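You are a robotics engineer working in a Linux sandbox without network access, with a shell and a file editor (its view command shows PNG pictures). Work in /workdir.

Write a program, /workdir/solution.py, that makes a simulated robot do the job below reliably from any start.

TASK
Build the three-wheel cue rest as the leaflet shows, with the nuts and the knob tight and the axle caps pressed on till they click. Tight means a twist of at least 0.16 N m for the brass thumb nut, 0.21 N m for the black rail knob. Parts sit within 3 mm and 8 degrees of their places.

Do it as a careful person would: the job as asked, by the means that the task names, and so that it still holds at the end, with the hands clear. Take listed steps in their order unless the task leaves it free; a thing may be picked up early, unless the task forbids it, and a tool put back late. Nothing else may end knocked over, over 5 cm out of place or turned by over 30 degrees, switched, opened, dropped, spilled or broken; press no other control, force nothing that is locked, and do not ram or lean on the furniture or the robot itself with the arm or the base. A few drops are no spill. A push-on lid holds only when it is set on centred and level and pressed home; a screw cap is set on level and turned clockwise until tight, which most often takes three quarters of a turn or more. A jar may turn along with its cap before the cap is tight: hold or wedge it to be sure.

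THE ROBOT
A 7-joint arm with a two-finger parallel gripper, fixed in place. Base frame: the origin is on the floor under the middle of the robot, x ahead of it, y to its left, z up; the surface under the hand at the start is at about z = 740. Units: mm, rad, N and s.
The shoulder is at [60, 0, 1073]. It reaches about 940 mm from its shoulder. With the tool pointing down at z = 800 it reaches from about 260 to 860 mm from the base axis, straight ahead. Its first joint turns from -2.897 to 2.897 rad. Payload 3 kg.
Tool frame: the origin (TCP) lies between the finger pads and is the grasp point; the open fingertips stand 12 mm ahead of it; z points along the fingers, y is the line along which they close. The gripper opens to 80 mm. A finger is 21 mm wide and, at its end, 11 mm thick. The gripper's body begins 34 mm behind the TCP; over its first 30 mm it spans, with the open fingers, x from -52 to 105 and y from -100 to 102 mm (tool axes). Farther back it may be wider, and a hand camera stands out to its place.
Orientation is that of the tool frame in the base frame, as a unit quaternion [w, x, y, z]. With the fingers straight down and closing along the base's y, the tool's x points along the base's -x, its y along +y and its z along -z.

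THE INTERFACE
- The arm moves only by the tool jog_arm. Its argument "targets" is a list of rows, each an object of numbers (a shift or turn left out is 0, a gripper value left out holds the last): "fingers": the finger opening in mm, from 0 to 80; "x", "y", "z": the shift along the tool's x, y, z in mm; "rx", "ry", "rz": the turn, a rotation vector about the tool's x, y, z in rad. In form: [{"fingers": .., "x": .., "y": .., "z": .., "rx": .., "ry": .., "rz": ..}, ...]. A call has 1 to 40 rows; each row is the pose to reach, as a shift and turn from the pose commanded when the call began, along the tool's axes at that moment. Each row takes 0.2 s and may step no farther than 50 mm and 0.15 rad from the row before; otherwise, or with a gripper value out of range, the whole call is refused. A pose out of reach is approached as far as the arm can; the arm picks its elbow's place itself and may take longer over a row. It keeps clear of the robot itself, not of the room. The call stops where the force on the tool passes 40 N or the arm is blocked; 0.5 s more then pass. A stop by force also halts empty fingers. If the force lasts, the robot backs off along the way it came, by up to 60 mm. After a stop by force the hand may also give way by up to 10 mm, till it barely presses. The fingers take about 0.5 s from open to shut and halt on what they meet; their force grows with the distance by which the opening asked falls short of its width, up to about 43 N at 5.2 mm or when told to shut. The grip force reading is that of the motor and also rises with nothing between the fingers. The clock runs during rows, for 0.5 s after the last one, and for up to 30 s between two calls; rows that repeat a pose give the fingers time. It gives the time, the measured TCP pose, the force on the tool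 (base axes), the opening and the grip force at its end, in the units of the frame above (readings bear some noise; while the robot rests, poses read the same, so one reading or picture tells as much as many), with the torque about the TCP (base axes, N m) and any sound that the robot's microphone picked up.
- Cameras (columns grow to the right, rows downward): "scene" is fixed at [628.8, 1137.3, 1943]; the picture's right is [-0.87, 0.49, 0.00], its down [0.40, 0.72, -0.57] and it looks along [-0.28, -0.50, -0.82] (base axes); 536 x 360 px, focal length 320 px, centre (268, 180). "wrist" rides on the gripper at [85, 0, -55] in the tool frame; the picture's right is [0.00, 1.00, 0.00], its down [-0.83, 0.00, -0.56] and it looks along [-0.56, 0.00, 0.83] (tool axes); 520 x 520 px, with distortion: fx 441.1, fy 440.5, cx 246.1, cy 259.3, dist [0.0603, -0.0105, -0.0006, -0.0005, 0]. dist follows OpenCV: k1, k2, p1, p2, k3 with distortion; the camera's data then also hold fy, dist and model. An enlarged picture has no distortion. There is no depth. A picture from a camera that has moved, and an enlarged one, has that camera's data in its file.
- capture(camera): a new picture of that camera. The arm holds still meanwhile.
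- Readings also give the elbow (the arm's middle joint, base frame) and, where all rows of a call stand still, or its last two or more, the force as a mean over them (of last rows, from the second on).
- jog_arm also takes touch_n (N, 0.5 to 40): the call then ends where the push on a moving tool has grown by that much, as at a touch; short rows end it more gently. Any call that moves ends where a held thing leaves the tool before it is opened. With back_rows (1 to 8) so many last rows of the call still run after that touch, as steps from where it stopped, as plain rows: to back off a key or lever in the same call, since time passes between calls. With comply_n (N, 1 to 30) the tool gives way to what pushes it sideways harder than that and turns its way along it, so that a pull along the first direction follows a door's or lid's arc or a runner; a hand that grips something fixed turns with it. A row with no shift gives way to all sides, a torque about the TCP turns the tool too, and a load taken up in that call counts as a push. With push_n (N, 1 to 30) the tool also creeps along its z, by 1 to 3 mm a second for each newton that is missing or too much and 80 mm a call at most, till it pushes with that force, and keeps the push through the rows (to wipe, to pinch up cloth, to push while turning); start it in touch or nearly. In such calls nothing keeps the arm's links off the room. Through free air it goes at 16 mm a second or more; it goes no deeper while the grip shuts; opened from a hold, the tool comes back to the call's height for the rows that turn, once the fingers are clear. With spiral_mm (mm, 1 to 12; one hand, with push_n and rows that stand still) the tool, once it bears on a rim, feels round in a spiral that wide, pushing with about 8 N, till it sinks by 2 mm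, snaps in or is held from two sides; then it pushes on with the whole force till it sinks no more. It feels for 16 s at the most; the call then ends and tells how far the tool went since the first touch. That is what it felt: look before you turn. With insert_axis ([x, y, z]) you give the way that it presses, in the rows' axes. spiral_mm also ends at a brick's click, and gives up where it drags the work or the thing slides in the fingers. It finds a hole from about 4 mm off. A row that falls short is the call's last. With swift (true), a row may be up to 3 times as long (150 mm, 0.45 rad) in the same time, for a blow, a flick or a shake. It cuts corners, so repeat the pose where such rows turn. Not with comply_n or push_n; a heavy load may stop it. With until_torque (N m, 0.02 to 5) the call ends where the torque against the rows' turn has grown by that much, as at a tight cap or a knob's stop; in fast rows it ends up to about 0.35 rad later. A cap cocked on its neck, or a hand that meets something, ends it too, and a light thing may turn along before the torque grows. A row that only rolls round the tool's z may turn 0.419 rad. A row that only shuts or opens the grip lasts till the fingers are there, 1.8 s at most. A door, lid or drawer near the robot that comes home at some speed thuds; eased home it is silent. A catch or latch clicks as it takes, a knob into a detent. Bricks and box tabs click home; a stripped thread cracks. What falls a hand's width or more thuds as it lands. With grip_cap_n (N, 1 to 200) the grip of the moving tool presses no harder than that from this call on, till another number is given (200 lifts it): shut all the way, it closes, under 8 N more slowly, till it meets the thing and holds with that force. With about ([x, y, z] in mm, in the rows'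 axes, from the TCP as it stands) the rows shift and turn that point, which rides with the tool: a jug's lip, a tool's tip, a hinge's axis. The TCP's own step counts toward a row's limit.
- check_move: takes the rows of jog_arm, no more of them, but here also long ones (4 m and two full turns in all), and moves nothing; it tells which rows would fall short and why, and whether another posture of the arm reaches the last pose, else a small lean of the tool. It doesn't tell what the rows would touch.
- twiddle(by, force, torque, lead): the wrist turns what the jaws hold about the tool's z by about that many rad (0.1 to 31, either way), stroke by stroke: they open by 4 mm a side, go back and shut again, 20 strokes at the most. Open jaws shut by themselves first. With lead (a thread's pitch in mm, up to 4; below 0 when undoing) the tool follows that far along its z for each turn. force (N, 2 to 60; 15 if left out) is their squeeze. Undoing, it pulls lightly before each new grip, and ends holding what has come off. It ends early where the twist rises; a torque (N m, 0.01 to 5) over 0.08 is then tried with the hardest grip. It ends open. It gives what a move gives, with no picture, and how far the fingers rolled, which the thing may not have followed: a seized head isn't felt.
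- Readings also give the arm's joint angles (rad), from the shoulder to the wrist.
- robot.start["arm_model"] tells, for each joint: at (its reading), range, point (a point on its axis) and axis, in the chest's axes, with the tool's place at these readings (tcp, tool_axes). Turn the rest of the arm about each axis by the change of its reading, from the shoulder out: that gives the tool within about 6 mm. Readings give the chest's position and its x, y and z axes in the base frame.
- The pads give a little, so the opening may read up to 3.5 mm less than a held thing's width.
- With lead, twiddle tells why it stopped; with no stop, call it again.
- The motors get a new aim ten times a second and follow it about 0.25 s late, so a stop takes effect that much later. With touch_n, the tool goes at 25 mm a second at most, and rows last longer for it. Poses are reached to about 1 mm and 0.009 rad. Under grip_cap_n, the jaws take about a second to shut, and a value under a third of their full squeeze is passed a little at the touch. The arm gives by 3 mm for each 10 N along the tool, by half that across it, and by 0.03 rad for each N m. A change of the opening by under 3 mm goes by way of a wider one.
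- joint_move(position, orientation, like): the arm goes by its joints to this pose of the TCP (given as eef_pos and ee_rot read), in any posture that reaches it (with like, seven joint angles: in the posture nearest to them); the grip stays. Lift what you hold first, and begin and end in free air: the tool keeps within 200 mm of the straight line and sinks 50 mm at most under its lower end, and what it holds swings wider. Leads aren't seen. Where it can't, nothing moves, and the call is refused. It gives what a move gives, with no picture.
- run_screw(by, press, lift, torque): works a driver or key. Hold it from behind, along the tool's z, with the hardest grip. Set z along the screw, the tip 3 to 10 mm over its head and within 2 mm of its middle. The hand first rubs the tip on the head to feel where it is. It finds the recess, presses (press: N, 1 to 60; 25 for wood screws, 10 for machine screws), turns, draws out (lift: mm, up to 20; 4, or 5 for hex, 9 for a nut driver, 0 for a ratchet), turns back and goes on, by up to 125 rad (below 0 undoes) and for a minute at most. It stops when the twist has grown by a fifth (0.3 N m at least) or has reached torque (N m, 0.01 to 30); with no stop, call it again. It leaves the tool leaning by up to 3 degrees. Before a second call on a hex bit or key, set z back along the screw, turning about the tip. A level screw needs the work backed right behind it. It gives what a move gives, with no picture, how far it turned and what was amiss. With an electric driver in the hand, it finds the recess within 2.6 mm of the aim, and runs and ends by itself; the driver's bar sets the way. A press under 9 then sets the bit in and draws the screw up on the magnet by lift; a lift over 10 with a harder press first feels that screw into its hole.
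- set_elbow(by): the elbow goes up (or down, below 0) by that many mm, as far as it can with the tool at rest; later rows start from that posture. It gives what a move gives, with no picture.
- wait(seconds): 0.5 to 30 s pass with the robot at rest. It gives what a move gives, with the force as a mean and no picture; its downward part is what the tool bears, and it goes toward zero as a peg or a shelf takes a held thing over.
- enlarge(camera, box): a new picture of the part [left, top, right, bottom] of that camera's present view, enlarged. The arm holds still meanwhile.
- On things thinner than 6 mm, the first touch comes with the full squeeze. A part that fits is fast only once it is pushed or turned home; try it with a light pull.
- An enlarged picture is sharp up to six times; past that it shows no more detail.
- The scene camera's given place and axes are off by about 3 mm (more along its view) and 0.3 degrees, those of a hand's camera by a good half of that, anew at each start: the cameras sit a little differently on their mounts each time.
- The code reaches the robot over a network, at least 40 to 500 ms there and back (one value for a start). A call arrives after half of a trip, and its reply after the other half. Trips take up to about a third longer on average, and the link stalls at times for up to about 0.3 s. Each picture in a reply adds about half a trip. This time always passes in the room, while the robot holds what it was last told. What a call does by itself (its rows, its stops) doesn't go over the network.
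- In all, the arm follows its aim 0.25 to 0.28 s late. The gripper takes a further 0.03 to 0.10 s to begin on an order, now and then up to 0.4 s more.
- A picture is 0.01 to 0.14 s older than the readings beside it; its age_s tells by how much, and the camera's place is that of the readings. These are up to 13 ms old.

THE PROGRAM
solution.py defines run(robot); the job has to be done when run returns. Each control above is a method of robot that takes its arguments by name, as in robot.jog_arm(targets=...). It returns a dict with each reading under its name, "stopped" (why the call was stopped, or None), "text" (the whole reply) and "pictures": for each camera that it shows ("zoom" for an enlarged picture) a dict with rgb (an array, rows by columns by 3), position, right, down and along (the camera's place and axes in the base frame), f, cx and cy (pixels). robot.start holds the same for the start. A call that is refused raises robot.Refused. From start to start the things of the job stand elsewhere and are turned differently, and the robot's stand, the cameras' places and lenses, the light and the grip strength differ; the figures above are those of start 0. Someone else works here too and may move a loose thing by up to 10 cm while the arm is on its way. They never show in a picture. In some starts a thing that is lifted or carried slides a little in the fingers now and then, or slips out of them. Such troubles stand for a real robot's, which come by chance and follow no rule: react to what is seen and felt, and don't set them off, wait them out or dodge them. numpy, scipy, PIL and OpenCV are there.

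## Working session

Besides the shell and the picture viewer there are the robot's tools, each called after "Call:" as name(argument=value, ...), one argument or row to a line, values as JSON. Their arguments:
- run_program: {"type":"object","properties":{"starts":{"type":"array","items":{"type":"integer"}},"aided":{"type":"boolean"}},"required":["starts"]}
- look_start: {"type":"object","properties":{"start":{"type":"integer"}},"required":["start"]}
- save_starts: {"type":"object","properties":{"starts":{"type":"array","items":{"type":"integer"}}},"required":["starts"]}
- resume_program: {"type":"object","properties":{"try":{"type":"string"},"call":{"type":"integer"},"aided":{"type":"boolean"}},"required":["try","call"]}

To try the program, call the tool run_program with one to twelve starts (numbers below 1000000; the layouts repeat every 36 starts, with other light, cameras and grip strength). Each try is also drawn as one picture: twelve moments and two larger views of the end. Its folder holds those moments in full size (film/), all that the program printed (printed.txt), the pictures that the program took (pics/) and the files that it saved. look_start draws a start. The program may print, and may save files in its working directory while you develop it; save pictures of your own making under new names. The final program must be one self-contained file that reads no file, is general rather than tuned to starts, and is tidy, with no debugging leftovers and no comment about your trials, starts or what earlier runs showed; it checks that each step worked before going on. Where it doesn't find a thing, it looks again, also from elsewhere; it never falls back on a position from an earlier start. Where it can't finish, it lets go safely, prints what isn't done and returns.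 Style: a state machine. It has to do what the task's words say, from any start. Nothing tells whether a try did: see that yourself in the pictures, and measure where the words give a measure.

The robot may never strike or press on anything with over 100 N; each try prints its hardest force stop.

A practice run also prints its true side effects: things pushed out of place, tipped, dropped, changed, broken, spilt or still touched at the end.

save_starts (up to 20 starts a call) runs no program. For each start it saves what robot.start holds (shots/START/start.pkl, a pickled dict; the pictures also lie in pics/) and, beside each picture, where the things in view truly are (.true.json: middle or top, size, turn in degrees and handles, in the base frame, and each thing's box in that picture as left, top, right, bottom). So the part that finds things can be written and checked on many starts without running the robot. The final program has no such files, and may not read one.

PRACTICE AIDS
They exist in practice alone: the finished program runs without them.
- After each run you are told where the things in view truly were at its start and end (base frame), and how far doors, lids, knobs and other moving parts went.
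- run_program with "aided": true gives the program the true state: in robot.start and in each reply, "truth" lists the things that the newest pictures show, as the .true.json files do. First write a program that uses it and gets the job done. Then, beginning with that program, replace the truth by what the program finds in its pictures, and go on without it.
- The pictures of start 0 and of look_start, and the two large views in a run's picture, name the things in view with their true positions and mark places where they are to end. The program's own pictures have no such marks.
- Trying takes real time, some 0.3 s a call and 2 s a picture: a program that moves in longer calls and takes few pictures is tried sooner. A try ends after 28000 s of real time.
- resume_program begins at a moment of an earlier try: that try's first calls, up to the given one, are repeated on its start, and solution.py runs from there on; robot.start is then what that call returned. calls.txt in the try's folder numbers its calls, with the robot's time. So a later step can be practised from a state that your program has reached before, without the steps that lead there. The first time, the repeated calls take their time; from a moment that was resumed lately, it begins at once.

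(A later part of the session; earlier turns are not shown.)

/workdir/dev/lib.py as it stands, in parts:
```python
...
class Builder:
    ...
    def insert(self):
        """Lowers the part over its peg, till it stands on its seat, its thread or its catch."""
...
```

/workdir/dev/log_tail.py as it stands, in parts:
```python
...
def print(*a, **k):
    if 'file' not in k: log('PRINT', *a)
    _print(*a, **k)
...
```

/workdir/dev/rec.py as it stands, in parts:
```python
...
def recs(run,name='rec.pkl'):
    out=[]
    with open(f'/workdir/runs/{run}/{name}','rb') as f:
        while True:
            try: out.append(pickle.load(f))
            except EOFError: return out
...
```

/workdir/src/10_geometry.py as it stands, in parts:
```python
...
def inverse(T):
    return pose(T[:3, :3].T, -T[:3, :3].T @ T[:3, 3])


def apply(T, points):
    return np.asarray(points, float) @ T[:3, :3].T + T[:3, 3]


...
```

Call:
run_program(
  starts=[90,91,92,93],
  aided=false,
)

```text
start 90: the program ran to its end; ended at 1861 s after 1315 calls; force stops 0; side effects: none; picture: runs/026_start90/film.png
truly, at the start (base frame, mm): blue slide arm middle [472.0, 430.0, 766.0], turned 88.0 degrees; wide steel washer middle [445.0, 350.0, 758.0], turned -90.0 degrees; orange rest wheel middle [389.0, -108.0, 752.0], turned 101.0 degrees; blue slide arm middle [447.0, 533.0, 766.0], turned -14.0 degrees; wide steel washer middle [505.0, 350.0, 758.0], turned -90.0 degrees; orange rest wheel middle [666.0, 80.0, 754.0], turned -180.0 degrees; blue slide arm middle [704.0, 443.0, 763.0], turned 21.0 degrees; wide steel washer middle [565.0, 350.0, 758.0], turned -90.0 degrees; white nylon spacer middle [460.0, 64.0, 753.0], turned -112.0 degrees; orange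 rest wheel middle [567.0, -197.0, 745.0], turned -46.0 degrees; rail clamp bar middle [649.0, 355.0, 754.0], turned -47.0 degrees; brass thumb nut middle [507.0, -234.0, 748.0], turned 5.0 degrees; black axle cap middle [403.0, 59.0, 754.0], turned 3.0 degrees; brass thumb nut middle [619.0, -91.0, 756.0], turned -95.0 degrees; brass thumb nut middle [380.0, -30.0, 748.0], turned -155.0 degrees; black rail knob middle [668.0, -4.0, 758.0], turned 28.0 degrees
truly, at the end (base frame, mm): blue slide arm middle [453.0, 188.0, 778.0], turned -180.0 degrees; orange rest wheel middle [483.0, 188.0, 784.0], turned -165.0 degrees; blue slide arm middle [542.0, 238.0, 778.0], turned 60.0 degrees; wide steel washer middle [553.0, 257.0, 772.0], turned -90.0 degrees; orange rest wheel middle [528.0, 163.0, 784.0], turned -159.0 degrees; blue slide arm middle [542.0, 137.0, 778.0], turned -60.0 degrees; wide steel washer middle [553.0, 119.0, 772.0], turned -106.0 degrees; orange rest wheel middle [528.0, 212.0, 784.0], turned -16.0 degrees; rail clamp bar middle [624.0, 188.0, 780.0], turned -89.0 degrees; brass thumb nut middle [553.0, 119.0, 780.0], turned 35.0 degrees; black axle cap middle [482.0, 188.0, 795.0], turned 48.0 degrees; brass thumb nut middle [553.0, 257.0, 780.0], turned -65.0 degrees; black axle cap middle [528.0, 213.0, 795.0], turned -168.0 degrees; brass thumb nut middle [433.0, 188.0, 780.0], turned -94.0 degrees; black axle cap middle [527.0, 162.0, 795.0], turned -93.0 degrees; black rail knob middle [624.0, 188.0, 794.0], turned 25.0 degrees
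wheel: the fingers missed the part
The cue rest is built.

start 91: the program ran to its end; ended at 1810 s after 1247 calls; force stops 0; side effects: none; picture: runs/026_start91/film.png
truly, at the start (base frame, mm): blue slide arm middle [433.0, 395.0, 765.0], turned 52.0 degrees; blue slide arm middle [423.0, 520.0, 760.0], turned 96.0 degrees; white nylon spacer middle [426.0, 168.0, 744.0], turned -57.0 degrees; blue slide arm middle [657.0, 536.0, 766.0], turned -73.0 degrees; orange rest wheel middle [720.0, 122.0, 754.0], turned -42.0 degrees; rail clamp bar middle [578.0, 442.0, 754.0], turned 8.0 degrees; brass thumb nut middle [593.0, -126.0, 756.0], turned -16.0 degrees; black axle cap middle [419.0, 26.0, 745.0], turned 94.0 degrees; brass thumb nut middle [732.0, -114.0, 749.0], turned -176.0 degrees; black axle cap middle [425.0, 117.0, 745.0], turned -136.0 degrees; black rail knob middle [654.0, -84.0, 758.0], turned 110.0 degrees; cue rest frame middle [576.0, 190.0, 773.0], turned -90.0 degrees; cue rest board middle [583.0, 190.0, 750.0], turned -90.0 degrees; cue rest leaflet middle [858.0, 171.0, 873.0], turned -88.0 degrees
truly, at the end (base frame, mm): blue slide arm middle [506.0, 186.0, 778.0], turned -179.0 degrees; wide steel washer middle [603.0, 256.0, 772.0], turned -105.0 degrees; orange rest wheel middle [579.0, 160.0, 784.0], turned 99.0 degrees; blue slide arm middle [593.0, 238.0, 778.0], turned 61.0 degrees; wide steel washer middle [604.0, 118.0, 772.0], turned -105.0 degrees; orange rest wheel middle [579.0, 213.0, 784.0], turned -29.0 degrees; blue slide arm middle [594.0, 135.0, 778.0], turned -59.0 degrees; orange rest wheel middle [535.0, 187.0, 784.0], turned 19.0 degrees; rail clamp bar middle [675.0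, 188.0, 780.0], turned 90.0 degrees; brass thumb nut middle [483.0, 186.0, 780.0], turned 14.0 degrees; black axle cap middle [578.0, 213.0, 795.0], turned 140.0 degrees; brass thumb nut middle [604.0, 118.0, 780.0], turned 135.0 degrees; black axle cap middle [579.0, 160.0, 795.0], turned 48.0 degrees; brass thumb nut middle [603.0, 256.0, 780.0], turned -130.0 degrees; black axle cap middle [535.0, 187.0, 795.0], turned -75.0 degrees; black rail knob middle [674.0, 187.0, 794.0], turned 122.0 degrees
slide arm: stopped in row 3: the held thing left the tool; the commanded pose is now the measured one
The cue rest is built.

start 92: the program ran to its end; ended at 2610 s after 1440 calls; force stops 0; side effects: none; picture: runs/026_start92/film.png
truly, at the start (base frame, mm): blue slide arm middle [516.0, 598.0, 765.0], turned -63.0 degrees; wide steel washer middle [495.0, 400.0, 758.0], turned -90.0 degrees; orange rest wheel middle [603.0, -54.0, 754.0], turned 141.0 degrees; blue slide arm middle [573.0, 449.0, 766.0], turned -171.0 degrees; wide steel washer middle [555.0, 400.0, 758.0], turned -90.0 degrees; orange rest wheel middle [444.0, -101.0, 754.0], turned -38.0 degrees; blue slide arm middle [611.0, 532.0, 766.0], turned -66.0 degrees; wide steel washer middle [615.0, 400.0, 758.0], turned -90.0 degrees; orange rest wheel middle [614.0, -169.0, 745.0], turned -119.0 degrees; rail clamp bar middle [709.0, 390.0, 754.0], turned -2.0 degrees; brass thumb nut middle [601.0, -1.0, 756.0], turned -75.0 degrees; brass thumb nut middle [715.0, 98.0, 756.0], turned 172.0 degrees; brass thumb nut middle [731.0, 318.0, 751.0], turned 116.0 degrees; black axle cap middle [519.0, 57.0, 754.0], turned -88.0 degrees; black rail knob middle [659.0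, 88.0, 758.0], turned 125.0 degrees
truly, at the end (base frame, mm): blue slide arm middle [590.0, 186.0, 778.0], turned -59.0 degrees; wide steel washer middle [600.0, 306.0, 772.0], turned -105.0 degrees; orange rest wheel middle [532.0, 236.0, 784.0], turned 170.0 degrees; blue slide arm middle [503.0, 236.0, 778.0], turned -180.0 degrees; wide steel washer middle [601.0, 168.0, 772.0], turned -120.0 degrees; orange rest wheel middle [575.0, 262.0, 784.0], turned 22.0 degrees; blue slide arm middle [589.0, 287.0, 778.0], turned 61.0 degrees; orange rest wheel middle [575.0, 211.0, 784.0], turned -89.0 degrees; rail clamp bar middle [671.0, 237.0, 780.0], turned 91.0 degrees; brass thumb nut middle [600.0, 307.0, 780.0], turned -60.0 degrees; black axle cap middle [575.0, 262.0, 795.0], turned 99.0 degrees; brass thumb nut middle [480.0, 237.0, 780.0], turned 158.0 degrees; black axle cap middle [575.0, 211.0, 795.0], turned 83.0 degrees; brass thumb nut middle [601.0, 168.0, 780.0], turned -137.0 degrees; black axle cap middle [532.0, 236.0, 795.0], turned -43.0 degrees; black rail knob middle [671.0, 238.0, 794.0], turned 105.0 degrees
thumb nut: stopped in row 9: the held thing left the tool; the commanded pose is now the measured one
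spacer: stopped in row 12: the held thing left the tool; the commanded pose is now the measured one
The cue rest is built.

start 93: the program ran to its end; ended at 2051 s after 1571 calls; force stops 0; side effects: none; picture: runs/026_start93/film.png
truly, at the start (base frame, mm): blue slide arm middle [187.0, 651.0, 766.0], turned -42.0 degrees; wide steel washer middle [138.0, 491.0, 758.0], turned -45.0 degrees; white nylon spacer middle [514.0, 424.0, 753.0], turned 100.0 degrees; blue slide arm middle [60.0, 504.0, 766.0], turned 130.0 degrees; wide steel washer middle [180.0, 534.0, 758.0], turned -45.0 degrees; orange rest wheel middle [619.0, 245.0, 752.0], turned 50.0 degrees; blue slide arm middle [376.0, 592.0, 764.0], turned 159.0 degrees; wide steel washer middle [223.0, 576.0, 758.0], turned -45.0 degrees; white nylon spacer middle [505.0, 476.0, 744.0], turned 169.0 degrees; rail clamp bar middle [62.0, 693.0, 753.0], turned -165.0 degrees; brass thumb nut middle [272.0, 265.0, 748.0], turned -72.0 degrees; black axle cap middle [372.0, 321.0, 754.0], turned -116.0 degrees; brass thumb nut middle [450.0, 520.0, 753.0], turned -46.0 degrees; black axle cap middle [566.0, 261.0, 754.0], turned -61.0 degrees; black rail knob middle [663.0, 387.0, 749.0], turned 156.0 degrees
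truly, at the end (base frame, mm): blue slide arm middle [357.0, 410.0, 778.0], turned -15.0 degrees; wide steel washer middle [281.0, 502.0, 772.0], turned -61.0 degrees; orange rest wheel middle [282.0, 405.0, 784.0], turned 35.0 degrees; blue slide arm middle [287.0, 480.0, 778.0], turned 105.0 degrees; wide steel washer middle [378.0, 404.0, 772.0], turned -75.0 degrees; orange rest wheel middle [295.0, 452.0, 784.0], turned 46.0 degrees; blue slide arm middle [261.0, 385.0, 778.0], turned -135.0 degrees; orange rest wheel middle [329.0, 418.0, 784.0], turned 156.0 degrees; rail clamp bar middle [380.0, 504.0, 780.0], turned 135.0 degrees; brass thumb nut middle [245.0, 369.0, 780.0], turned -45.0 degrees; black axle cap middle [282.0, 405.0, 795.0], turned -116.0 degrees; brass thumb nut middle [379.0, 404.0, 780.0], turned -18.0 degrees; black axle cap middle [294.0, 452.0, 795.0], turned -31.0 degrees; brass thumb nut middle [281.0, 502.0, 780.0], turned 163.0 degrees; black axle cap middle [329.0, 418.0, 795.0], turned -3.0 degrees; black rail knob middle [380.0, 503.0, 794.0], turned 167.0 degrees
thumb nut: stopped in row 3: the held thing left the tool; the commanded pose is now the measured one
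wheel: stopped in row 12: the held thing left the tool; the commanded pose is now the measured one
wheel: stopped in row 11: the held thing left the tool; the commanded pose is now the measured one
The cue rest is built.
```

View /workdir/runs/026_start92/film.png

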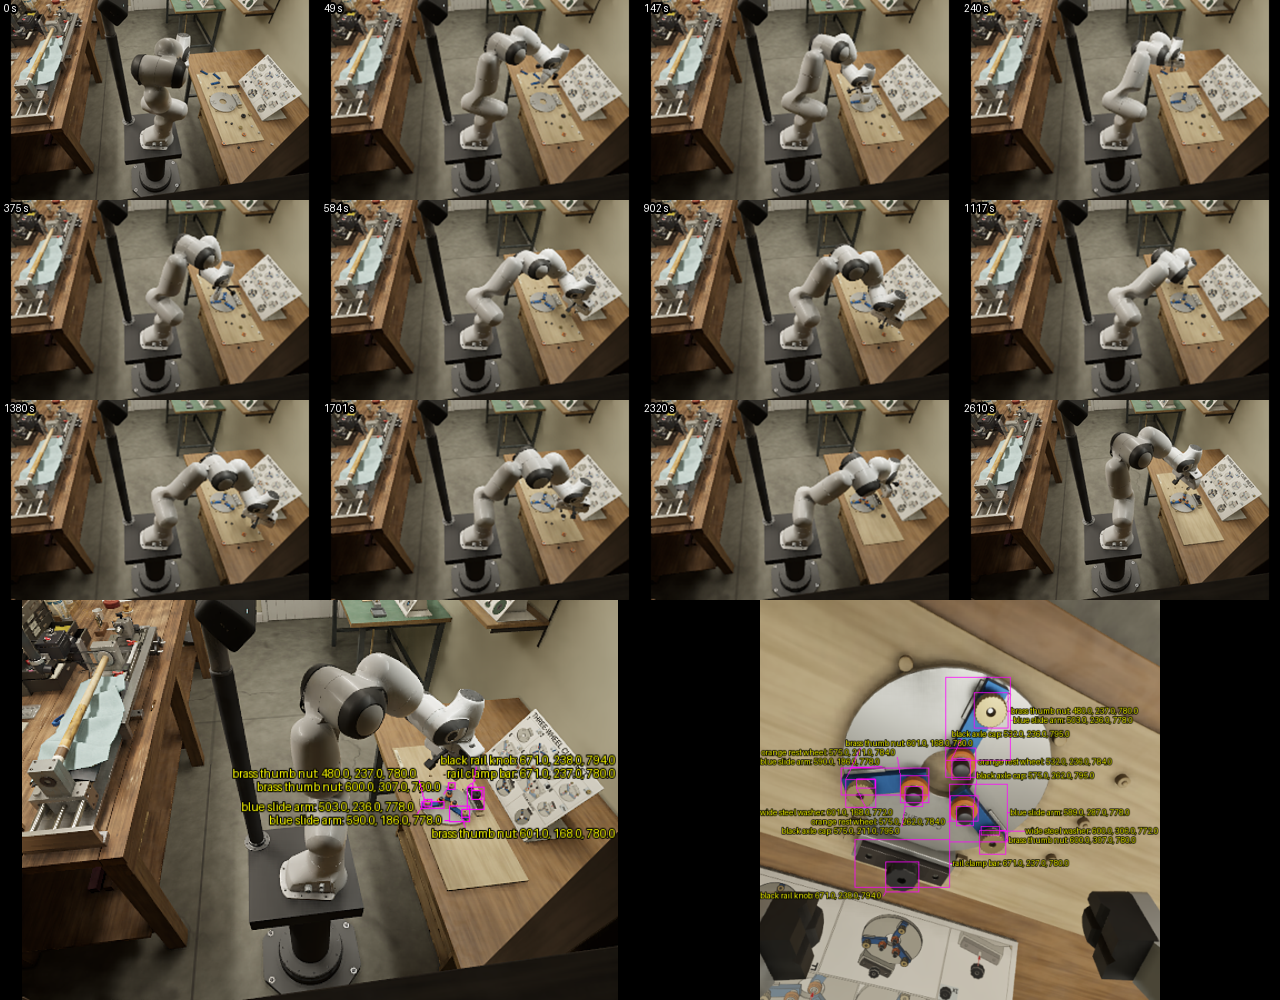

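```bash
cd /workdir && ls runs/026_start92 | head; cat runs/026_start92/printed.txt
```

```text
calls.txt
film
film.png
pics
printed.txt
solution.py
thumb nut: stopped in row 9: the held thing left the tool; the commanded pose is now the measured one
spacer: stopped in row 12: the held thing left the tool; the commanded pose is now the measured one
The cue rest is built.
```

Call:
run_program(
  starts=[26,27,28,29,30,31,32,33,34,35],
  aided=false,
)

```text
start 26: the program ran to its end; ended at 1885 s after 1304 calls; force stops 0; side effects: none; picture: runs/027_start26/film.png
truly, at the start (base frame, mm): blue slide arm middle [752.0, -22.0, 766.0], turned -51.0 degrees; blue slide arm middle [827.0, -2.0, 766.0], turned 141.0 degrees; blue slide arm middle [634.0, -113.0, 757.0], turned 47.0 degrees; rail clamp bar middle [925.0, -161.0, 754.0], turned -155.0 degrees
truly, at the end (base frame, mm): blue slide arm middle [694.0, -285.0, 778.0], turned 15.0 degrees; orange rest wheel middle [630.0, -330.0, 784.0], turned -115.0 degrees; blue slide arm middle [622.0, -358.0, 778.0], turned -105.0 degrees; wide steel washer middle [714.0, -280.0, 772.0], turned -150.0 degrees; orange rest wheel middle [617.0, -280.0, 784.0], turned -17.0 degrees; blue slide arm middle [597.0, -259.0, 778.0], turned 136.0 degrees; wide steel washer middle [617.0, -378.0, 772.0], turned -151.0 degrees; orange rest wheel middle [666.0, -292.0, 784.0], turned -154.0 degrees; rail clamp bar middle [716.0, -378.0, 780.0], turned -135.0 degrees; brass thumb nut middle [617.0, -377.0, 780.0], turned 163.0 degrees; black axle cap middle [666.0, -292.0, 795.0], turned 99.0 degrees; brass thumb nut middle [581.0, -244.0, 780.0], turned -49.0 degrees; black axle cap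 middle [630.0, -330.0, 795.0], turned 107.0 degrees; brass thumb nut middle [715.0, -280.0, 780.0], turned -139.0 degrees; black axle cap middle [617.0, -280.0, 795.0], turned 173.0 degrees; black rail knob middle [716.0, -379.0, 794.0], turned 56.0 degrees
The cue rest is built.

start 27: the program ran to its end; ended at 2332 s after 1393 calls; force stops 0; side effects: none; picture: runs/027_start27/film.png
truly, at the start (base frame, mm): blue slide arm middle [-8.0, 615.0, 757.0], turned -48.0 degrees; orange rest wheel middle [395.0, 238.0, 754.0], turned -177.0 degrees; blue slide arm middle [64.0, 745.0, 766.0], turned 33.0 degrees; white nylon spacer middle [582.0, 266.0, 747.0], turned -132.0 degrees; orange rest wheel middle [407.0, 182.0, 745.0], turned -180.0 degrees; blue slide arm middle [277.0, 768.0, 760.0], turned 135.0 degrees; white nylon spacer middle [469.0, 247.0, 753.0], turned 26.0 degrees; orange rest wheel middle [552.0, 477.0, 752.0], turned 161.0 degrees; rail clamp bar middle [260.0, 716.0, 754.0], turned 130.0 degrees; brass thumb nut middle [533.0, 382.0, 756.0], turned 51.0 degrees; black axle cap middle [565.0, 414.0, 754.0], turned 120.0 degrees; brass thumb nut middle [710.0, 315.0, 748.0], turned -113.0 degrees; black axle cap middle [723.0, 364.0, 745.0], turned 47.0 degrees; brass thumb nut middle [500.0, 175.0, 753.0], turned 45.0 degrees; black rail knob middle [606.0, 337.0, 758.0], turned 135.0 degrees; cue rest frame middle [308.0, 506.0, 773.0], turned -45.0 degrees
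truly, at the end (base frame, mm): blue slide arm middle [285.0, 553.0, 778.0], turned 105.0 degrees; wide steel washer middle [280.0, 573.0, 772.0], turned -61.0 degrees; orange rest wheel middle [292.0, 525.0, 784.0], turned -117.0 degrees; blue slide arm middle [356.0, 481.0, 778.0], turned -16.0 degrees; orange rest wheel middle [328.0, 489.0, 784.0], turned -121.0 degrees; blue slide arm middle [259.0, 456.0, 778.0], turned -135.0 degrees; wide steel washer middle [376.0, 475.0, 772.0], turned -62.0 degrees; orange rest wheel middle [279.0, 476.0, 784.0], turned -87.0 degrees; rail clamp bar middle [379.0, 574.0, 780.0], turned 135.0 degrees; brass thumb nut middle [377.0, 475.0, 780.0], turned 66.0 degrees; black axle cap middle [292.0, 525.0, 795.0], turned 150.0 degrees; brass thumb nut middle [243.0, 440.0, 780.0], turned -97.0 degrees; black axle cap middle [328.0, 489.0, 795.0], turned 91.0 degrees; brass thumb nut middle [279.0, 573.0, 780.0], turned -141.0 degrees; black axle cap middle [279.0, 476.0, 795.0], turned 65.0 degrees; black rail knob middle [379.0, 574.0, 794.0], turned 146.0 degrees
thumb nut: the part isn't where it was
The cue rest is built.

start 28: the program ran to its end; ended at 1910 s after 1263 calls; force stops 0; side effects: none; picture: runs/027_start28/film.png
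truly, at the start (base frame, mm): blue slide arm middle [789.0, 455.0, 766.0], turned -37.0 degrees; orange rest wheel middle [766.0, -314.0, 745.0], turned 49.0 degrees; blue slide arm middle [642.0, 482.0, 766.0], turned -86.0 degrees; white nylon spacer middle [612.0, -280.0, 744.0], turned 74.0 degrees; orange rest wheel middle [637.0, -38.0, 754.0], turned 11.0 degrees; blue slide arm middle [571.0, 500.0, 765.0], turned -102.0 degrees; white nylon spacer middle [602.0, -242.0, 744.0], turned 18.0 degrees; orange rest wheel middle [742.0, -87.0, 754.0], turned 115.0 degrees; rail clamp bar middle [709.0, 468.0, 754.0], turned 89.0 degrees; brass thumb nut middle [763.0, -158.0, 756.0], turned -26.0 degrees; black axle cap middle [787.0, -231.0, 745.0], turned 46.0 degrees; brass thumb nut middle [515.0, -150.0, 748.0], turned -107.0 degrees; black axle cap middle [558.0, -144.0, 754.0], turned -115.0 degrees; brass thumb nut middle [518.0, -29.0, 748.0], turned -122.0 degrees; black axle cap middle [513.0, -83.0, 745.0], turned -165.0 degrees; black rail knob middle [799.0, -19.0, 758.0], turned -128.0 degrees
truly, at the end (base frame, mm): blue slide arm middle [605.0, 138.0, 778.0], turned -180.0 degrees; orange rest wheel middle [678.0, 112.0, 784.0], turned 93.0 degrees; blue slide arm middle [693.0, 187.0, 778.0], turned 60.0 degrees; wide steel washer middle [703.0, 67.0, 772.0], turned -121.0 degrees; orange rest wheel middle [634.0, 138.0, 784.0], turned 27.0 degrees; blue slide arm middle [692.0, 87.0, 778.0], turned -60.0 degrees; wide steel washer middle [704.0, 207.0, 772.0], turned -105.0 degrees; orange rest wheel middle [678.0, 162.0, 784.0], turned 145.0 degrees; rail clamp bar middle [775.0, 136.0, 780.0], turned 89.0 degrees; brass thumb nut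 middle [703.0, 68.0, 780.0], turned -29.0 degrees; black axle cap middle [678.0, 112.0, 795.0], turned -42.0 degrees; brass thumb nut middle [583.0, 138.0, 780.0], turned -74.0 degrees; black axle cap middle [679.0, 162.0, 795.0], turned -100.0 degrees; brass thumb nut middle [704.0, 206.0, 780.0], turned -92.0 degrees; black axle cap middle [634.0, 138.0, 795.0], turned -105.0 degrees; black rail knob middle [774.0, 137.0, 794.0], turned -116.0 degrees
thumb nut: the part isn't where it was
The cue rest is built.

start 29: the program ran to its end; ended at 1778 s after 1247 calls; force stops 0; side effects: none; picture: runs/027_start29/film.png
truly, at the start (base frame, mm): blue slide arm middle [169.0, 662.0, 766.0], turned 140.0 degrees; white nylon spacer middle [468.0, 187.0, 753.0], turned -156.0 degrees; orange rest wheel middle [457.0, 294.0, 754.0], turned 72.0 degrees; blue slide arm middle [54.0, 644.0, 766.0], turned 112.0 degrees; wide steel washer middle [180.0, 534.0, 758.0], turned -45.0 degrees; white nylon spacer middle [376.0, 187.0, 753.0], turned 120.0 degrees; orange rest wheel middle [242.0, 282.0, 745.0], turned -157.0 degrees; blue slide arm middle [82.0, 438.0, 757.0], turned -58.0 degrees; wide steel washer middle [223.0, 576.0, 758.0], turned -45.0 degrees; white nylon spacer middle [591.0, 252.0, 753.0], turned -54.0 degrees; rail clamp bar middle [339.0, 632.0, 745.0], turned 137.0 degrees; black axle cap middle [533.0, 351.0, 754.0], turned 104.0 degrees; brass thumb nut middle [443.0, 125.0, 756.0], turned 148.0 degrees; black axle cap middle [552.0, 118.0, 745.0], turned 152.0 degrees; brass thumb nut middle [535.0, 189.0, 756.0], turned -28.0 degrees; black axle cap middle [679.0, 263.0, 745.0], turned -78.0 degrees
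truly, at the end (base frame, mm): blue slide arm middle [286.0, 481.0, 778.0], turned 105.0 degrees; wide steel washer middle [280.0, 502.0, 772.0], turned -60.0 degrees; orange rest wheel middle [329.0, 417.0, 784.0], turned 87.0 degrees; blue slide arm middle [357.0, 410.0, 778.0], turned -15.0 degrees; orange rest wheel middle [293.0, 452.0, 784.0], turned -98.0 degrees; blue slide arm middle [258.0, 382.0, 778.0], turned -135.0 degrees; wide steel washer middle [377.0, 404.0, 772.0], turned -75.0 degrees; orange rest wheel middle [279.0, 403.0, 784.0], turned -170.0 degrees; rail clamp bar middle [379.0, 503.0, 780.0], turned 135.0 degrees; brass thumb nut middle [378.0, 404.0, 780.0], turned 35.0 degrees; black axle cap middle [279.0, 403.0, 795.0], turned 134.0 degrees; brass thumb nut middle [280.0, 502.0, 780.0], turned -180.0 degrees; black axle cap middle [293.0, 453.0, 795.0], turned -163.0 degrees; brass thumb nut middle [244.0, 368.0, 780.0], turned -59.0 degrees; black axle cap middle [329.0, 417.0, 795.0], turned -33.0 degrees; black rail knob middle [379.0, 503.0, 794.0], turned -147.0 degrees
thumb nut: the part isn't where it was
The cue rest is built.

start 30: the program ran to its end; ended at 2087 s after 1305 calls; force stops 0; side effects: none; picture: runs/027_start30/film.png
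truly, at the start (base frame, mm): blue slide arm middle [430.0, 491.0, 763.0], turned -103.0 degrees; wide steel washer middle [495.0, 350.0, 758.0], turned -90.0 degrees; orange rest wheel middle [421.0, 175.0, 745.0], turned 123.0 degrees; blue slide arm middle [527.0, 549.0, 765.0], turned -130.0 degrees; wide steel washer middle [555.0, 350.0, 758.0], turned -90.0 degrees; white nylon spacer middle [411.0, 43.0, 744.0], turned 112.0 degrees; orange rest wheel middle [626.0, -133.0, 754.0], turned 31.0 degrees; blue slide arm middle [610.0, 450.0, 766.0], turned 148.0 degrees; wide steel washer middle [615.0, 350.0, 758.0], turned -90.0 degrees; orange rest wheel middle [525.0, -79.0, 754.0], turned -90.0 degrees; rail clamp bar middle [732.0, 162.0, 751.0], turned -104.0 degrees; brass thumb nut middle [420.0, 255.0, 748.0], turned -161.0 degrees; black axle cap middle [780.0, -164.0, 745.0], turned -81.0 degrees; black axle cap middle [711.0, -157.0, 754.0], turned -44.0 degrees; brass thumb nut middle [571.0, -109.0, 756.0], turned 82.0 degrees; black axle cap middle [722.0, -52.0, 754.0], turned -169.0 degrees
truly, at the end (base frame, mm): blue slide arm middle [592.0, 238.0, 778.0], turned 60.0 degrees; wide steel washer middle [602.0, 256.0, 772.0], turned -105.0 degrees; orange rest wheel middle [534.0, 187.0, 784.0], turned 168.0 degrees; blue slide arm middle [592.0, 136.0, 778.0], turned -60.0 degrees; orange rest wheel middle [578.0, 161.0, 784.0], turned 61.0 degrees; blue slide arm middle [505.0, 186.0, 778.0], turned -180.0 degrees; wide steel washer middle [604.0, 119.0, 772.0], turned -105.0 degrees; orange rest wheel middle [577.0, 213.0, 784.0], turned -59.0 degrees; rail clamp bar middle [674.0, 187.0, 780.0], turned -89.0 degrees; brass thumb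 nut middle [483.0, 187.0, 780.0], turned -117.0 degrees; black axle cap middle [578.0, 161.0, 795.0], turned -50.0 degrees; brass thumb nut middle [603.0, 118.0, 780.0], turned -97.0 degrees; black axle cap middle [577.0, 213.0, 795.0], turned -14.0 degrees; brass thumb nut middle [603.0, 256.0, 780.0], turned 113.0 degrees; black axle cap middle [534.0, 186.0, 795.0], turned -139.0 degrees; black rail knob middle [674.0, 187.0, 794.0], turned -133.0 degrees
The cue rest is built.

start 31: the program ran to its end; ended at 2227 s after 1315 calls; force stops 0; side effects: none; picture: runs/027_start31/film.png
truly, at the start (base frame, mm): blue slide arm middle [515.0, 513.0, 766.0], turned -44.0 degrees; wide steel washer middle [445.0, 350.0, 758.0], turned -90.0 degrees; white nylon spacer middle [375.0, -63.0, 744.0], turned -5.0 degrees; orange rest wheel middle [677.0, 58.0, 752.0], turned 138.0 degrees; blue slide arm middle [369.0, 415.0, 757.0], turned -96.0 degrees; wide steel washer middle [505.0, 350.0, 758.0], turned -90.0 degrees; white nylon spacer middle [559.0, -13.0, 753.0], turned -143.0 degrees; orange rest wheel middle [388.0, 50.0, 751.0], turned 33.0 degrees; blue slide arm middle [558.0, 411.0, 766.0], turned -25.0 degrees; wide steel washer middle [565.0, 350.0, 758.0], turned -90.0 degrees; white nylon spacer middle [630.0, -139.0, 753.0], turned -166.0 degrees; rail clamp bar middle [709.0, 450.0, 750.0], turned 152.0 degrees; brass thumb nut middle [369.0, 145.0, 748.0], turned 19.0 degrees; black axle cap middle [577.0, 63.0, 754.0], turned -159.0 degrees; brass thumb nut middle [419.0, -76.0, 756.0], turned -85.0 degrees; brass thumb nut middle [672.0, 230.0, 756.0], turned 16.0 degrees
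truly, at the end (base frame, mm): blue slide arm middle [541.0, 139.0, 778.0], turned -62.0 degrees; wide steel washer middle [553.0, 257.0, 772.0], turned -105.0 degrees; orange rest wheel middle [527.0, 215.0, 784.0], turned -92.0 degrees; blue slide arm middle [542.0, 240.0, 778.0], turned 59.0 degrees; orange rest wheel middle [482.0, 188.0, 784.0], turned 93.0 degrees; blue slide arm middle [453.0, 189.0, 778.0], turned 179.0 degrees; wide steel washer middle [552.0, 119.0, 772.0], turned -105.0 degrees; orange rest wheel middle [527.0, 165.0, 784.0], turned -62.0 degrees; rail clamp bar middle [623.0, 187.0, 780.0], turned -91.0 degrees; brass thumb nut middle [432.0, 190.0, 780.0], turned 54.0 degrees; black axle cap middle [482.0, 189.0, 795.0], turned -130.0 degrees; brass thumb nut middle [551.0, 119.0, 780.0], turned -51.0 degrees; black axle cap middle [527.0, 164.0, 795.0], turned 41.0 degrees; brass thumb nut middle [553.0, 258.0, 780.0], turned 45.0 degrees; black axle cap middle [527.0, 215.0, 795.0], turned 106.0 degrees; black rail knob middle [623.0, 188.0, 794.0], turned -171.0 degrees
spacer: the part isn't where it was
The cue rest is built.

start 32: the program ran to its end; ended at 1862 s after 1333 calls; force stops 0; side effects: none; picture: runs/027_start32/film.png
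truly, at the start (base frame, mm): blue slide arm middle [292.0, 667.0, 766.0], turned 100.0 degrees; white nylon spacer middle [402.0, 291.0, 753.0], turned 73.0 degrees; orange rest wheel middle [744.0, 328.0, 745.0], turned 106.0 degrees; blue slide arm middle [214.0, 719.0, 766.0], turned 69.0 degrees; orange rest wheel middle [517.0, 88.0, 745.0], turned 57.0 degrees; blue slide arm middle [135.0, 800.0, 750.0], turned 47.0 degrees; white nylon spacer middle [438.0, 274.0, 753.0], turned -127.0 degrees; orange rest wheel middle [665.0, 352.0, 754.0], turned -125.0 degrees; rail clamp bar middle [33.0, 670.0, 751.0], turned -149.0 degrees; brass thumb nut middle [658.0, 128.0, 748.0], turned 138.0 degrees; black axle cap middle [540.0, 279.0, 754.0], turned -66.0 degrees; brass thumb nut middle [478.0, 407.0, 756.0], turned 178.0 degrees; black axle cap middle [710.0, 271.0, 745.0], turned -54.0 degrees; black axle cap middle [596.0, 137.0, 745.0], turned 37.0 degrees; black rail knob middle [628.0, 378.0, 758.0], turned -139.0 degrees; cue rest frame middle [343.0, 471.0, 773.0], turned -45.0 degrees
truly, at the end (base frame, mm): blue slide arm middle [290.0, 417.0, 778.0], turned -135.0 degrees; wide steel washer middle [312.0, 535.0, 772.0], turned -61.0 degrees; orange rest wheel middle [360.0, 450.0, 784.0], turned 136.0 degrees; blue slide arm middle [317.0, 514.0, 778.0], turned 104.0 degrees; wide steel washer middle [408.0, 436.0, 772.0], turned -76.0 degrees; orange rest wheel middle [311.0, 437.0, 784.0], turned 102.0 degrees; blue slide arm middle [388.0, 442.0, 778.0], turned -16.0 degrees; orange rest wheel middle [325.0, 485.0, 784.0], turned -126.0 degrees; rail clamp bar middle [411.0, 535.0, 780.0], turned 134.0 degrees; brass thumb nut middle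 [409.0, 436.0, 780.0], turned 152.0 degrees; black axle cap middle [311.0, 438.0, 795.0], turned -37.0 degrees; brass thumb nut middle [274.0, 402.0, 780.0], turned 178.0 degrees; black axle cap middle [360.0, 450.0, 795.0], turned -11.0 degrees; brass thumb nut middle [312.0, 535.0, 780.0], turned -177.0 degrees; black axle cap middle [325.0, 485.0, 795.0], turned 37.0 degrees; black rail knob middle [411.0, 535.0, 794.0], turned -126.0 degrees
spacer: the part isn't where it was
The cue rest is built.

start 33: the program ran to its end; ended at 1990 s after 1265 calls; force stops 0; side effects: none; picture: runs/027_start33/film.png
truly, at the start (base frame, mm): blue slide arm middle [557.0, 450.0, 766.0], turned -178.0 degrees; white nylon spacer middle [669.0, -189.0, 744.0], turned -88.0 degrees; orange rest wheel middle [515.0, -19.0, 745.0], turned 91.0 degrees; blue slide arm middle [807.0, 405.0, 766.0], turned 33.0 degrees; wide steel washer middle [655.0, 400.0, 758.0], turned -90.0 degrees; white nylon spacer middle [522.0, 33.0, 744.0], turned 180.0 degrees; orange rest wheel middle [827.0, 125.0, 752.0], turned 113.0 degrees; blue slide arm middle [523.0, 547.0, 760.0], turned 84.0 degrees; wide steel washer middle [715.0, 400.0, 758.0], turned -90.0 degrees; rail clamp bar middle [709.0, 543.0, 754.0], turned -95.0 degrees; brass thumb nut middle [521.0, 179.0, 748.0], turned 139.0 degrees; black axle cap middle [550.0, -152.0, 745.0], turned 93.0 degrees; brass thumb nut middle [560.0, -24.0, 756.0], turned 85.0 degrees; black axle cap middle [776.0, -72.0, 754.0], turned -144.0 degrees; brass thumb nut middle [544.0, -70.0, 756.0], turned 107.0 degrees; black axle cap middle [669.0, -144.0, 747.0], turned 169.0 degrees
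truly, at the end (base frame, mm): blue slide arm middle [692.0, 291.0, 778.0], turned 59.0 degrees; blue slide arm middle [604.0, 242.0, 778.0], turned 179.0 degrees; blue slide arm middle [690.0, 189.0, 778.0], turned -61.0 degrees; white nylon spacer middle [846.0, 334.0, 744.0], turned -174.0 degrees; rail clamp bar middle [709.0, 543.0, 754.0], turned -95.0 degrees; black rail knob middle [818.0, -18.0, 758.0], turned 28.0 degrees; cue rest leaflet middle [975.0, 256.0, 873.0], turned -88.0 degrees; cue rest frame middle [676.0, 240.0, 773.0], turned -91.0 degrees; cue rest board middle [683.0, 240.0, 750.0], turned -90.0 degrees
spacer: the fingers can't get at the part
spacer: the fingers can't get at the part
spacer: the fingers can't get at the part
spacer: the fingers can't get at the part
spacer: the fingers can't get at the part
spacer: the fingers can't get at the part
spacer: the fingers can't get at the part
spacer: the fingers can't get at the part
spacer: the fingers can't get at the part
spacer: the fingers can't get at the part
spacer: the fingers can't get at the part
Not done: 1 x spacer, 3 x wheel, 3 x axle cap, 1 x clamp bar, 1 x rail knob

start 34: the program ran to its end; ended at 1781 s after 1225 calls; force stops 0; side effects: none; picture: runs/027_start34/film.png
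truly, at the start (base frame, mm): blue slide arm middle [170.0, 805.0, 766.0], turned -85.0 degrees; wide steel washer middle [138.0, 562.0, 758.0], turned -45.0 degrees; white nylon spacer middle [421.0, 371.0, 753.0], turned -163.0 degrees; orange rest wheel middle [438.0, 183.0, 752.0], turned 179.0 degrees; blue slide arm middle [166.0, 433.0, 757.0], turned -48.0 degrees; wide steel washer middle [180.0, 605.0, 758.0], turned -45.0 degrees; white nylon spacer middle [432.0, 439.0, 753.0], turned -109.0 degrees; orange rest wheel middle [251.0, 344.0, 745.0], turned -67.0 degrees; blue slide arm middle [132.0, 672.0, 766.0], turned 53.0 degrees; wide steel washer middle [223.0, 647.0, 758.0], turned -45.0 degrees; white nylon spacer middle [581.0, 253.0, 744.0], turned 22.0 degrees; orange rest wheel middle [710.0, 331.0, 745.0], turned -117.0 degrees; rail clamp bar middle [54.0, 713.0, 754.0], turned -54.0 degrees; brass thumb nut middle [513.0, 279.0, 756.0], turned -160.0 degrees; black axle cap middle [547.0, 422.0, 754.0], turned 150.0 degrees; brass thumb nut middle [361.0, 660.0, 756.0], turned 89.0 degrees
truly, at the end (base frame, mm): blue slide arm middle [357.0, 481.0, 778.0], turned -16.0 degrees; orange rest wheel middle [294.0, 524.0, 784.0], turned -70.0 degrees; blue slide arm middle [260.0, 455.0, 778.0], turned -135.0 degrees; wide steel washer middle [280.0, 572.0, 772.0], turned -59.0 degrees; orange rest wheel middle [280.0, 476.0, 784.0], turned -7.0 degrees; blue slide arm middle [286.0, 552.0, 778.0], turned 105.0 degrees; wide steel washer middle [378.0, 475.0, 772.0], turned -60.0 degrees; orange rest wheel middle [329.0, 489.0, 784.0], turned -88.0 degrees; rail clamp bar middle [379.0, 574.0, 780.0], turned -45.0 degrees; brass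 thumb nut middle [280.0, 573.0, 780.0], turned -131.0 degrees; black axle cap middle [330.0, 489.0, 795.0], turned 163.0 degrees; brass thumb nut middle [244.0, 439.0, 780.0], turned 116.0 degrees; black axle cap middle [281.0, 476.0, 795.0], turned -92.0 degrees; brass thumb nut middle [378.0, 475.0, 780.0], turned -91.0 degrees; black axle cap middle [293.0, 524.0, 795.0], turned 24.0 degrees; black rail knob middle [379.0, 574.0, 794.0], turned -142.0 degrees
The cue rest is built.

start 35: the program ran to its end; ended at 2425 s after 1357 calls; force stops 0; side effects: none; picture: runs/027_start35/film.png
truly, at the start (base frame, mm): blue slide arm middle [176.0, 757.0, 766.0], turned -125.0 degrees; wide steel washer middle [138.0, 562.0, 758.0], turned -45.0 degrees; orange rest wheel middle [344.0, 238.0, 745.0], turned 44.0 degrees; blue slide arm middle [112.0, 782.0, 766.0], turned 3.0 degrees; wide steel washer middle [180.0, 605.0, 758.0], turned -45.0 degrees; white nylon spacer middle [643.0, 332.0, 744.0], turned -106.0 degrees; orange rest wheel middle [507.0, 250.0, 754.0], turned 87.0 degrees; blue slide arm middle [-10.0, 705.0, 757.0], turned 39.0 degrees; wide steel washer middle [223.0, 647.0, 758.0], turned -45.0 degrees; orange rest wheel middle [271.0, 337.0, 745.0], turned 23.0 degrees; rail clamp bar middle [341.0, 679.0, 754.0], turned -38.0 degrees; brass thumb nut middle [113.0, 495.0, 751.0], turned 151.0 degrees; black axle cap middle [481.0, 540.0, 754.0], turned -99.0 degrees; brass thumb nut middle [416.0, 171.0, 748.0], turned 157.0 degrees; black axle cap middle [583.0, 412.0, 754.0], turned 137.0 degrees; brass thumb nut middle [602.0, 315.0, 756.0], turned 33.0 degrees
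truly, at the end (base frame, mm): blue slide arm middle [256.0, 452.0, 778.0], turned -136.0 degrees; wide steel washer middle [278.0, 571.0, 772.0], turned -46.0 degrees; orange rest wheel middle [291.0, 522.0, 784.0], turned 104.0 degrees; blue slide arm middle [283.0, 550.0, 778.0], turned 105.0 degrees; wide steel washer middle [375.0, 473.0, 772.0], turned -60.0 degrees; orange rest wheel middle [326.0, 486.0, 784.0], turned 116.0 degrees; blue slide arm middle [354.0, 479.0, 778.0], turned -15.0 degrees; orange rest wheel middle [278.0, 473.0, 784.0], turned 82.0 degrees; rail clamp bar middle [376.0, 572.0, 780.0], turned -46.0 degrees; brass thumb nut middle [241.0, 438.0, 780.0], turned -169.0 degrees; black axle cap middle [277.0, 473.0, 795.0], turned -25.0 degrees; brass thumb nut middle [278.0, 571.0, 780.0], turned -166.0 degrees; black axle cap middle [326.0, 486.0, 795.0], turned 153.0 degrees; brass thumb nut middle [375.0, 473.0, 780.0], turned 47.0 degrees; black axle cap middle [291.0, 522.0, 795.0], turned -136.0 degrees; black rail knob middle [377.0, 572.0, 794.0], turned 64.0 degrees
slide arm: stopped in row 9: the held thing left the tool; the commanded pose is now the measured one
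axle cap: stopped in row 19: the held thing left the tool; the commanded pose is now the measured one
The cue rest is built.
```

View /workdir/runs/027_start33/film.png

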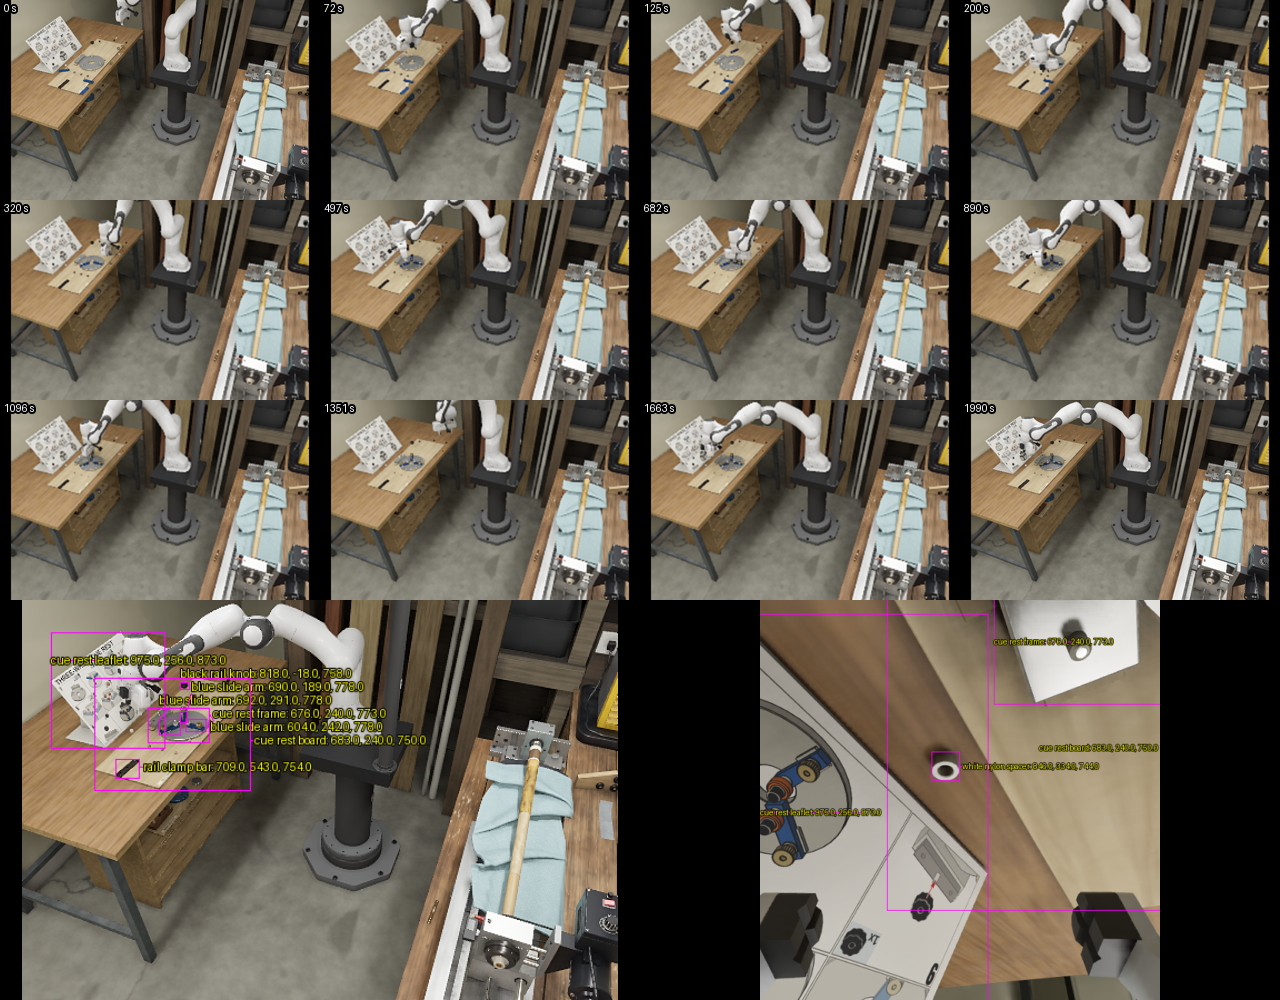

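```bash
cd /workdir && tail -30 runs/027_start33/calls.txt | cut -c1-100 | tr '\n' ';'; echo; ls runs/027_start33/pics | grep zoom.png | sort -n | tail -8; cat dev/t_drag.py; cat dev/common.py
```

```text
1236 1947.1 s enlarge;1237 1948.0 s enlarge;1238 1948.8 s enlarge;1239 1949.7 s enlarge;1240 1950.5 s check_move;1241 1955.8 s jog_arm;1242 1956.0 s enlarge;1243 1956.6 s check_move;1244 1958.7 s jog_arm;1245 1960.5 s wait;1246 1960.7 s enlarge;1247 1961.3 s check_move;1248 1963.7 s jog_arm;1249 1965.4 s wait;1250 1965.6 s enlarge;1251 1966.2 s enlarge;1252 1966.6 s check_move;1253 1970.1 s jog_arm;1254 1970.3 s enlarge;1255 1971.0 s enlarge;1256 1973.7 s check_move;1257 1977.5 s jog_arm;1258 1977.7 s enlarge;1259 1978.6 s enlarge;1260 1979.1 s check_move;1261 1982.6 s jog_arm;1262 1982.8 s enlarge;1263 1983.4 s enlarge;1264 1989.3 s jog_arm;1265 1990.2 s jog_arm;
1316_zoom.png
1317_zoom.png
1320_zoom.png
1321_zoom.png
1324_zoom.png
1325_zoom.png
1328_zoom.png
1329_zoom.png
import sys
sys.path.insert(0,'/workdir/dev')
from t_plan import *
def setup(s,n):
    b,ms=scene(s)
    for idx,step in enumerate(b.steps):
        k=step.kind; p=[p for p in b.loose if p.kind is k][0]; mm=[m for m in ms if m[0] is k and np.linalg.norm(m[1][:2,3]-p.pose[:2,3])<15]
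        if mm: T=mm[0][1]
        else: T=p.pose.copy(); T[2,3]=0; T[2,3]=b.ground.widened(3)[b.ground.cells(T[:3,3])]-k.bottom(T)
        b.measured(p,k,k.upright(T),[1])
        if idx==n: return b,step,p
        b.loose.remove(p); step.fitted=inverse(b.frame)@b.seat(step)
if __name__=='__main__':
  for a in sys.argv[1:]:
    s,n=map(int,a.split(':')); b,step,p=setup(s,n)
    for it in range(6):
        t0=time.time(); pl=Planner(b,step,p); g=next(pl.grasps(),None); t1=time.time()
        print(a,'at',apply(inverse(b.board),p.pose[:3,3]).round(),'r %.0f'%np.hypot(*(p.pose[:2,3]-SHOULDER[:2])),'grasp',g is not None,'%.1fs'%(t1-t0), *(('lean %.2f'%slant(-g.tool[:3,2]),g.held[:3,3].round(1)) if g else ()))
        if g: break
        tr=pl.track(); t2=time.time(); d=next(pl.drags(),None)
        print('   track',len(tr),(tr[-1]@b.board[:3,:3]).round(),'%.1fs'%(t2-t1),'drag',d and (len(d),'yaw %.2f lean %.2f'%(posture(d[0])[0],slant(-d[0][:3,2])),apply(inverse(p.pose),d[0][:3,3]).round()),'%.1fs'%(time.time()-t2))
        if not d: break
        p.pose=shifted(p.pose,d[-1][:3,3]-d[0][:3,3])
import sys,pickle,json,glob,time
sys.path.insert(0,'/workdir/dev')
from lib import *
np.set_printoptions(precision=3,suppress=True,linewidth=170)
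def draw(view,shape,T,hidden=None,im=None,reach=.15):
    if im is None: im=np.clip(view.rgb[...,::-1]*1.4,0,255).astype(np.uint8).copy()
    o=Outline(view,shape,T,hidden); off,tr,sp=o.match(reach)
    for (u,v),t in zip(o.pixels,tr): cv2.circle(im,(int(u*16+.5),int(v*16+.5)),20,(0,255,0) if t>.3 else (0,0,255),-1,cv2.LINE_AA,4)
    return im
def sheet(ims,cols,path,size=None):
    if size: ims=[cv2.resize(i,(size,size),interpolation=cv2.INTER_AREA) for i in ims]
    ims=list(ims)
    while len(ims)%cols: ims.append(ims[0]*0)
    cv2.imwrite(path,np.vstack([np.hstack(ims[i:i+cols]) for i in range(0,len(ims),cols)]))
def load_view(png,mount):
    p=json.load(open(png.replace('.png','.json'))); p['rgb']=cv2.imread(png)[...,::-1]; return View(p,mount)
def default_mount():
    R=np.array([[0,1,0],[-.8273,0,-.5618],[-.5618,0,.8273]]).T
    return Mount(pose(Rotation.from_matrix(R).as_matrix(),[85.1,0,-55.5]))
DATA={int(p.split('start')[1].split('/')[0]):p for p in sorted(glob.glob('/workdir/runs/01[2-9]_start*/data.pkl'))}
def load(s):
    pics,given,clock=pickle.load(open(DATA[s],'rb')); m=Mount(given); out=[]; truth={}
    for lab,p,tr,tcp in pics:
        out.append((lab,p,tcp))
        for t in tr: truth[(t['name'],tuple(t['centre']))]=t
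    return out,m,list(truth.values())
def mk(p,m):
    p=dict(p); p['rgb']=cv2.imdecode(p['rgb'],1); return View(p,m)
def bgr(v,g=1.3): return np.clip(v.rgb[...,::-1]*g,0,255).astype(np.uint8).copy()
def loaded(s):
    P,m,tr=load(s); m.error,m.scale,F,B=pickle.load(open('/workdir/tmp/cal.pkl','rb'))[s]
    return P,m,tr,F,B
def mk(p,m,op=80):
    p=dict(p); p['rgb']=cv2.imdecode(p['rgb'],1); return View(p,m,op)
KINDS=dict(arm=ARM,bar=BAR,washer=WASHER,spacer=SPACER,wheel=WHEEL,cap=CAP,nut=NUT,knob=KNOB)
def KIND(n):
    for k,v in KINDS.items():
        if n.endswith(k): return v
```

```bash
cd /workdir && export OMP_NUM_THREADS=1 OPENBLAS_NUM_THREADS=1 && cat > dev/t_far.py <<'E'
import sys; sys.path.insert(0,'/workdir/dev')
from rec import *
if __name__=='__main__':
  for run in ['025_start72','025_start73','024_start56','024_start57','024_start60']:
    st=recs(run,'state.pkl')[-1]; L=st['leaflet']
    for r in recs(run):
        t=[t for t in r['truth'] if 'leaflet' in t['name']]
        if t: print(run,apply(inverse(L),t[0]['centre']).round(1),t[0].get('size'),'leaflet on board',apply(inverse(st['board']),L[:3,3]).round(),'board',st['board'][:3,3].round()); break
E
python3 dev/t_far.py; ls runs/027_start33/pics | grep zoom.png | sort -n | head -24 | tr '\n' ' '
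```

```text
025_start72 [ 99.6   0.4 133.1] [420.0, 193.0, 265.0] leaflet on board [ 194. -100.   -9.] board [ 512. -314.  749.]
024_start56 [101.5   0.4 133.3] [420.0, 193.0, 265.0] leaflet on board [195.   9.  -9.] board [582. 240. 749.]
024_start57 [100.6   1.  133.1] [420.0, 193.0, 265.0] leaflet on board [184.  -1.  -9.] board [314. 441. 749.]
024_start60 [100.4   0.6 133.2] [420.0, 193.0, 265.0] leaflet on board [ 176. -123.   -9.] board [684. 139. 749.]
002_zoom.png 004_zoom.png 009_zoom.png 010_zoom.png 011_zoom.png 013_zoom.png 016_zoom.png 017_zoom.png 018_zoom.png 019_zoom.png 023_zoom.png 024_zoom.png 025_zoom.png 026_zoom.png 030_zoom.png 033_zoom.png 038_zoom.png 041_zoom.png 045_zoom.png 048_zoom.png 053_zoom.png 054_zoom.png 057_zoom.png 059_zoom.png 
```

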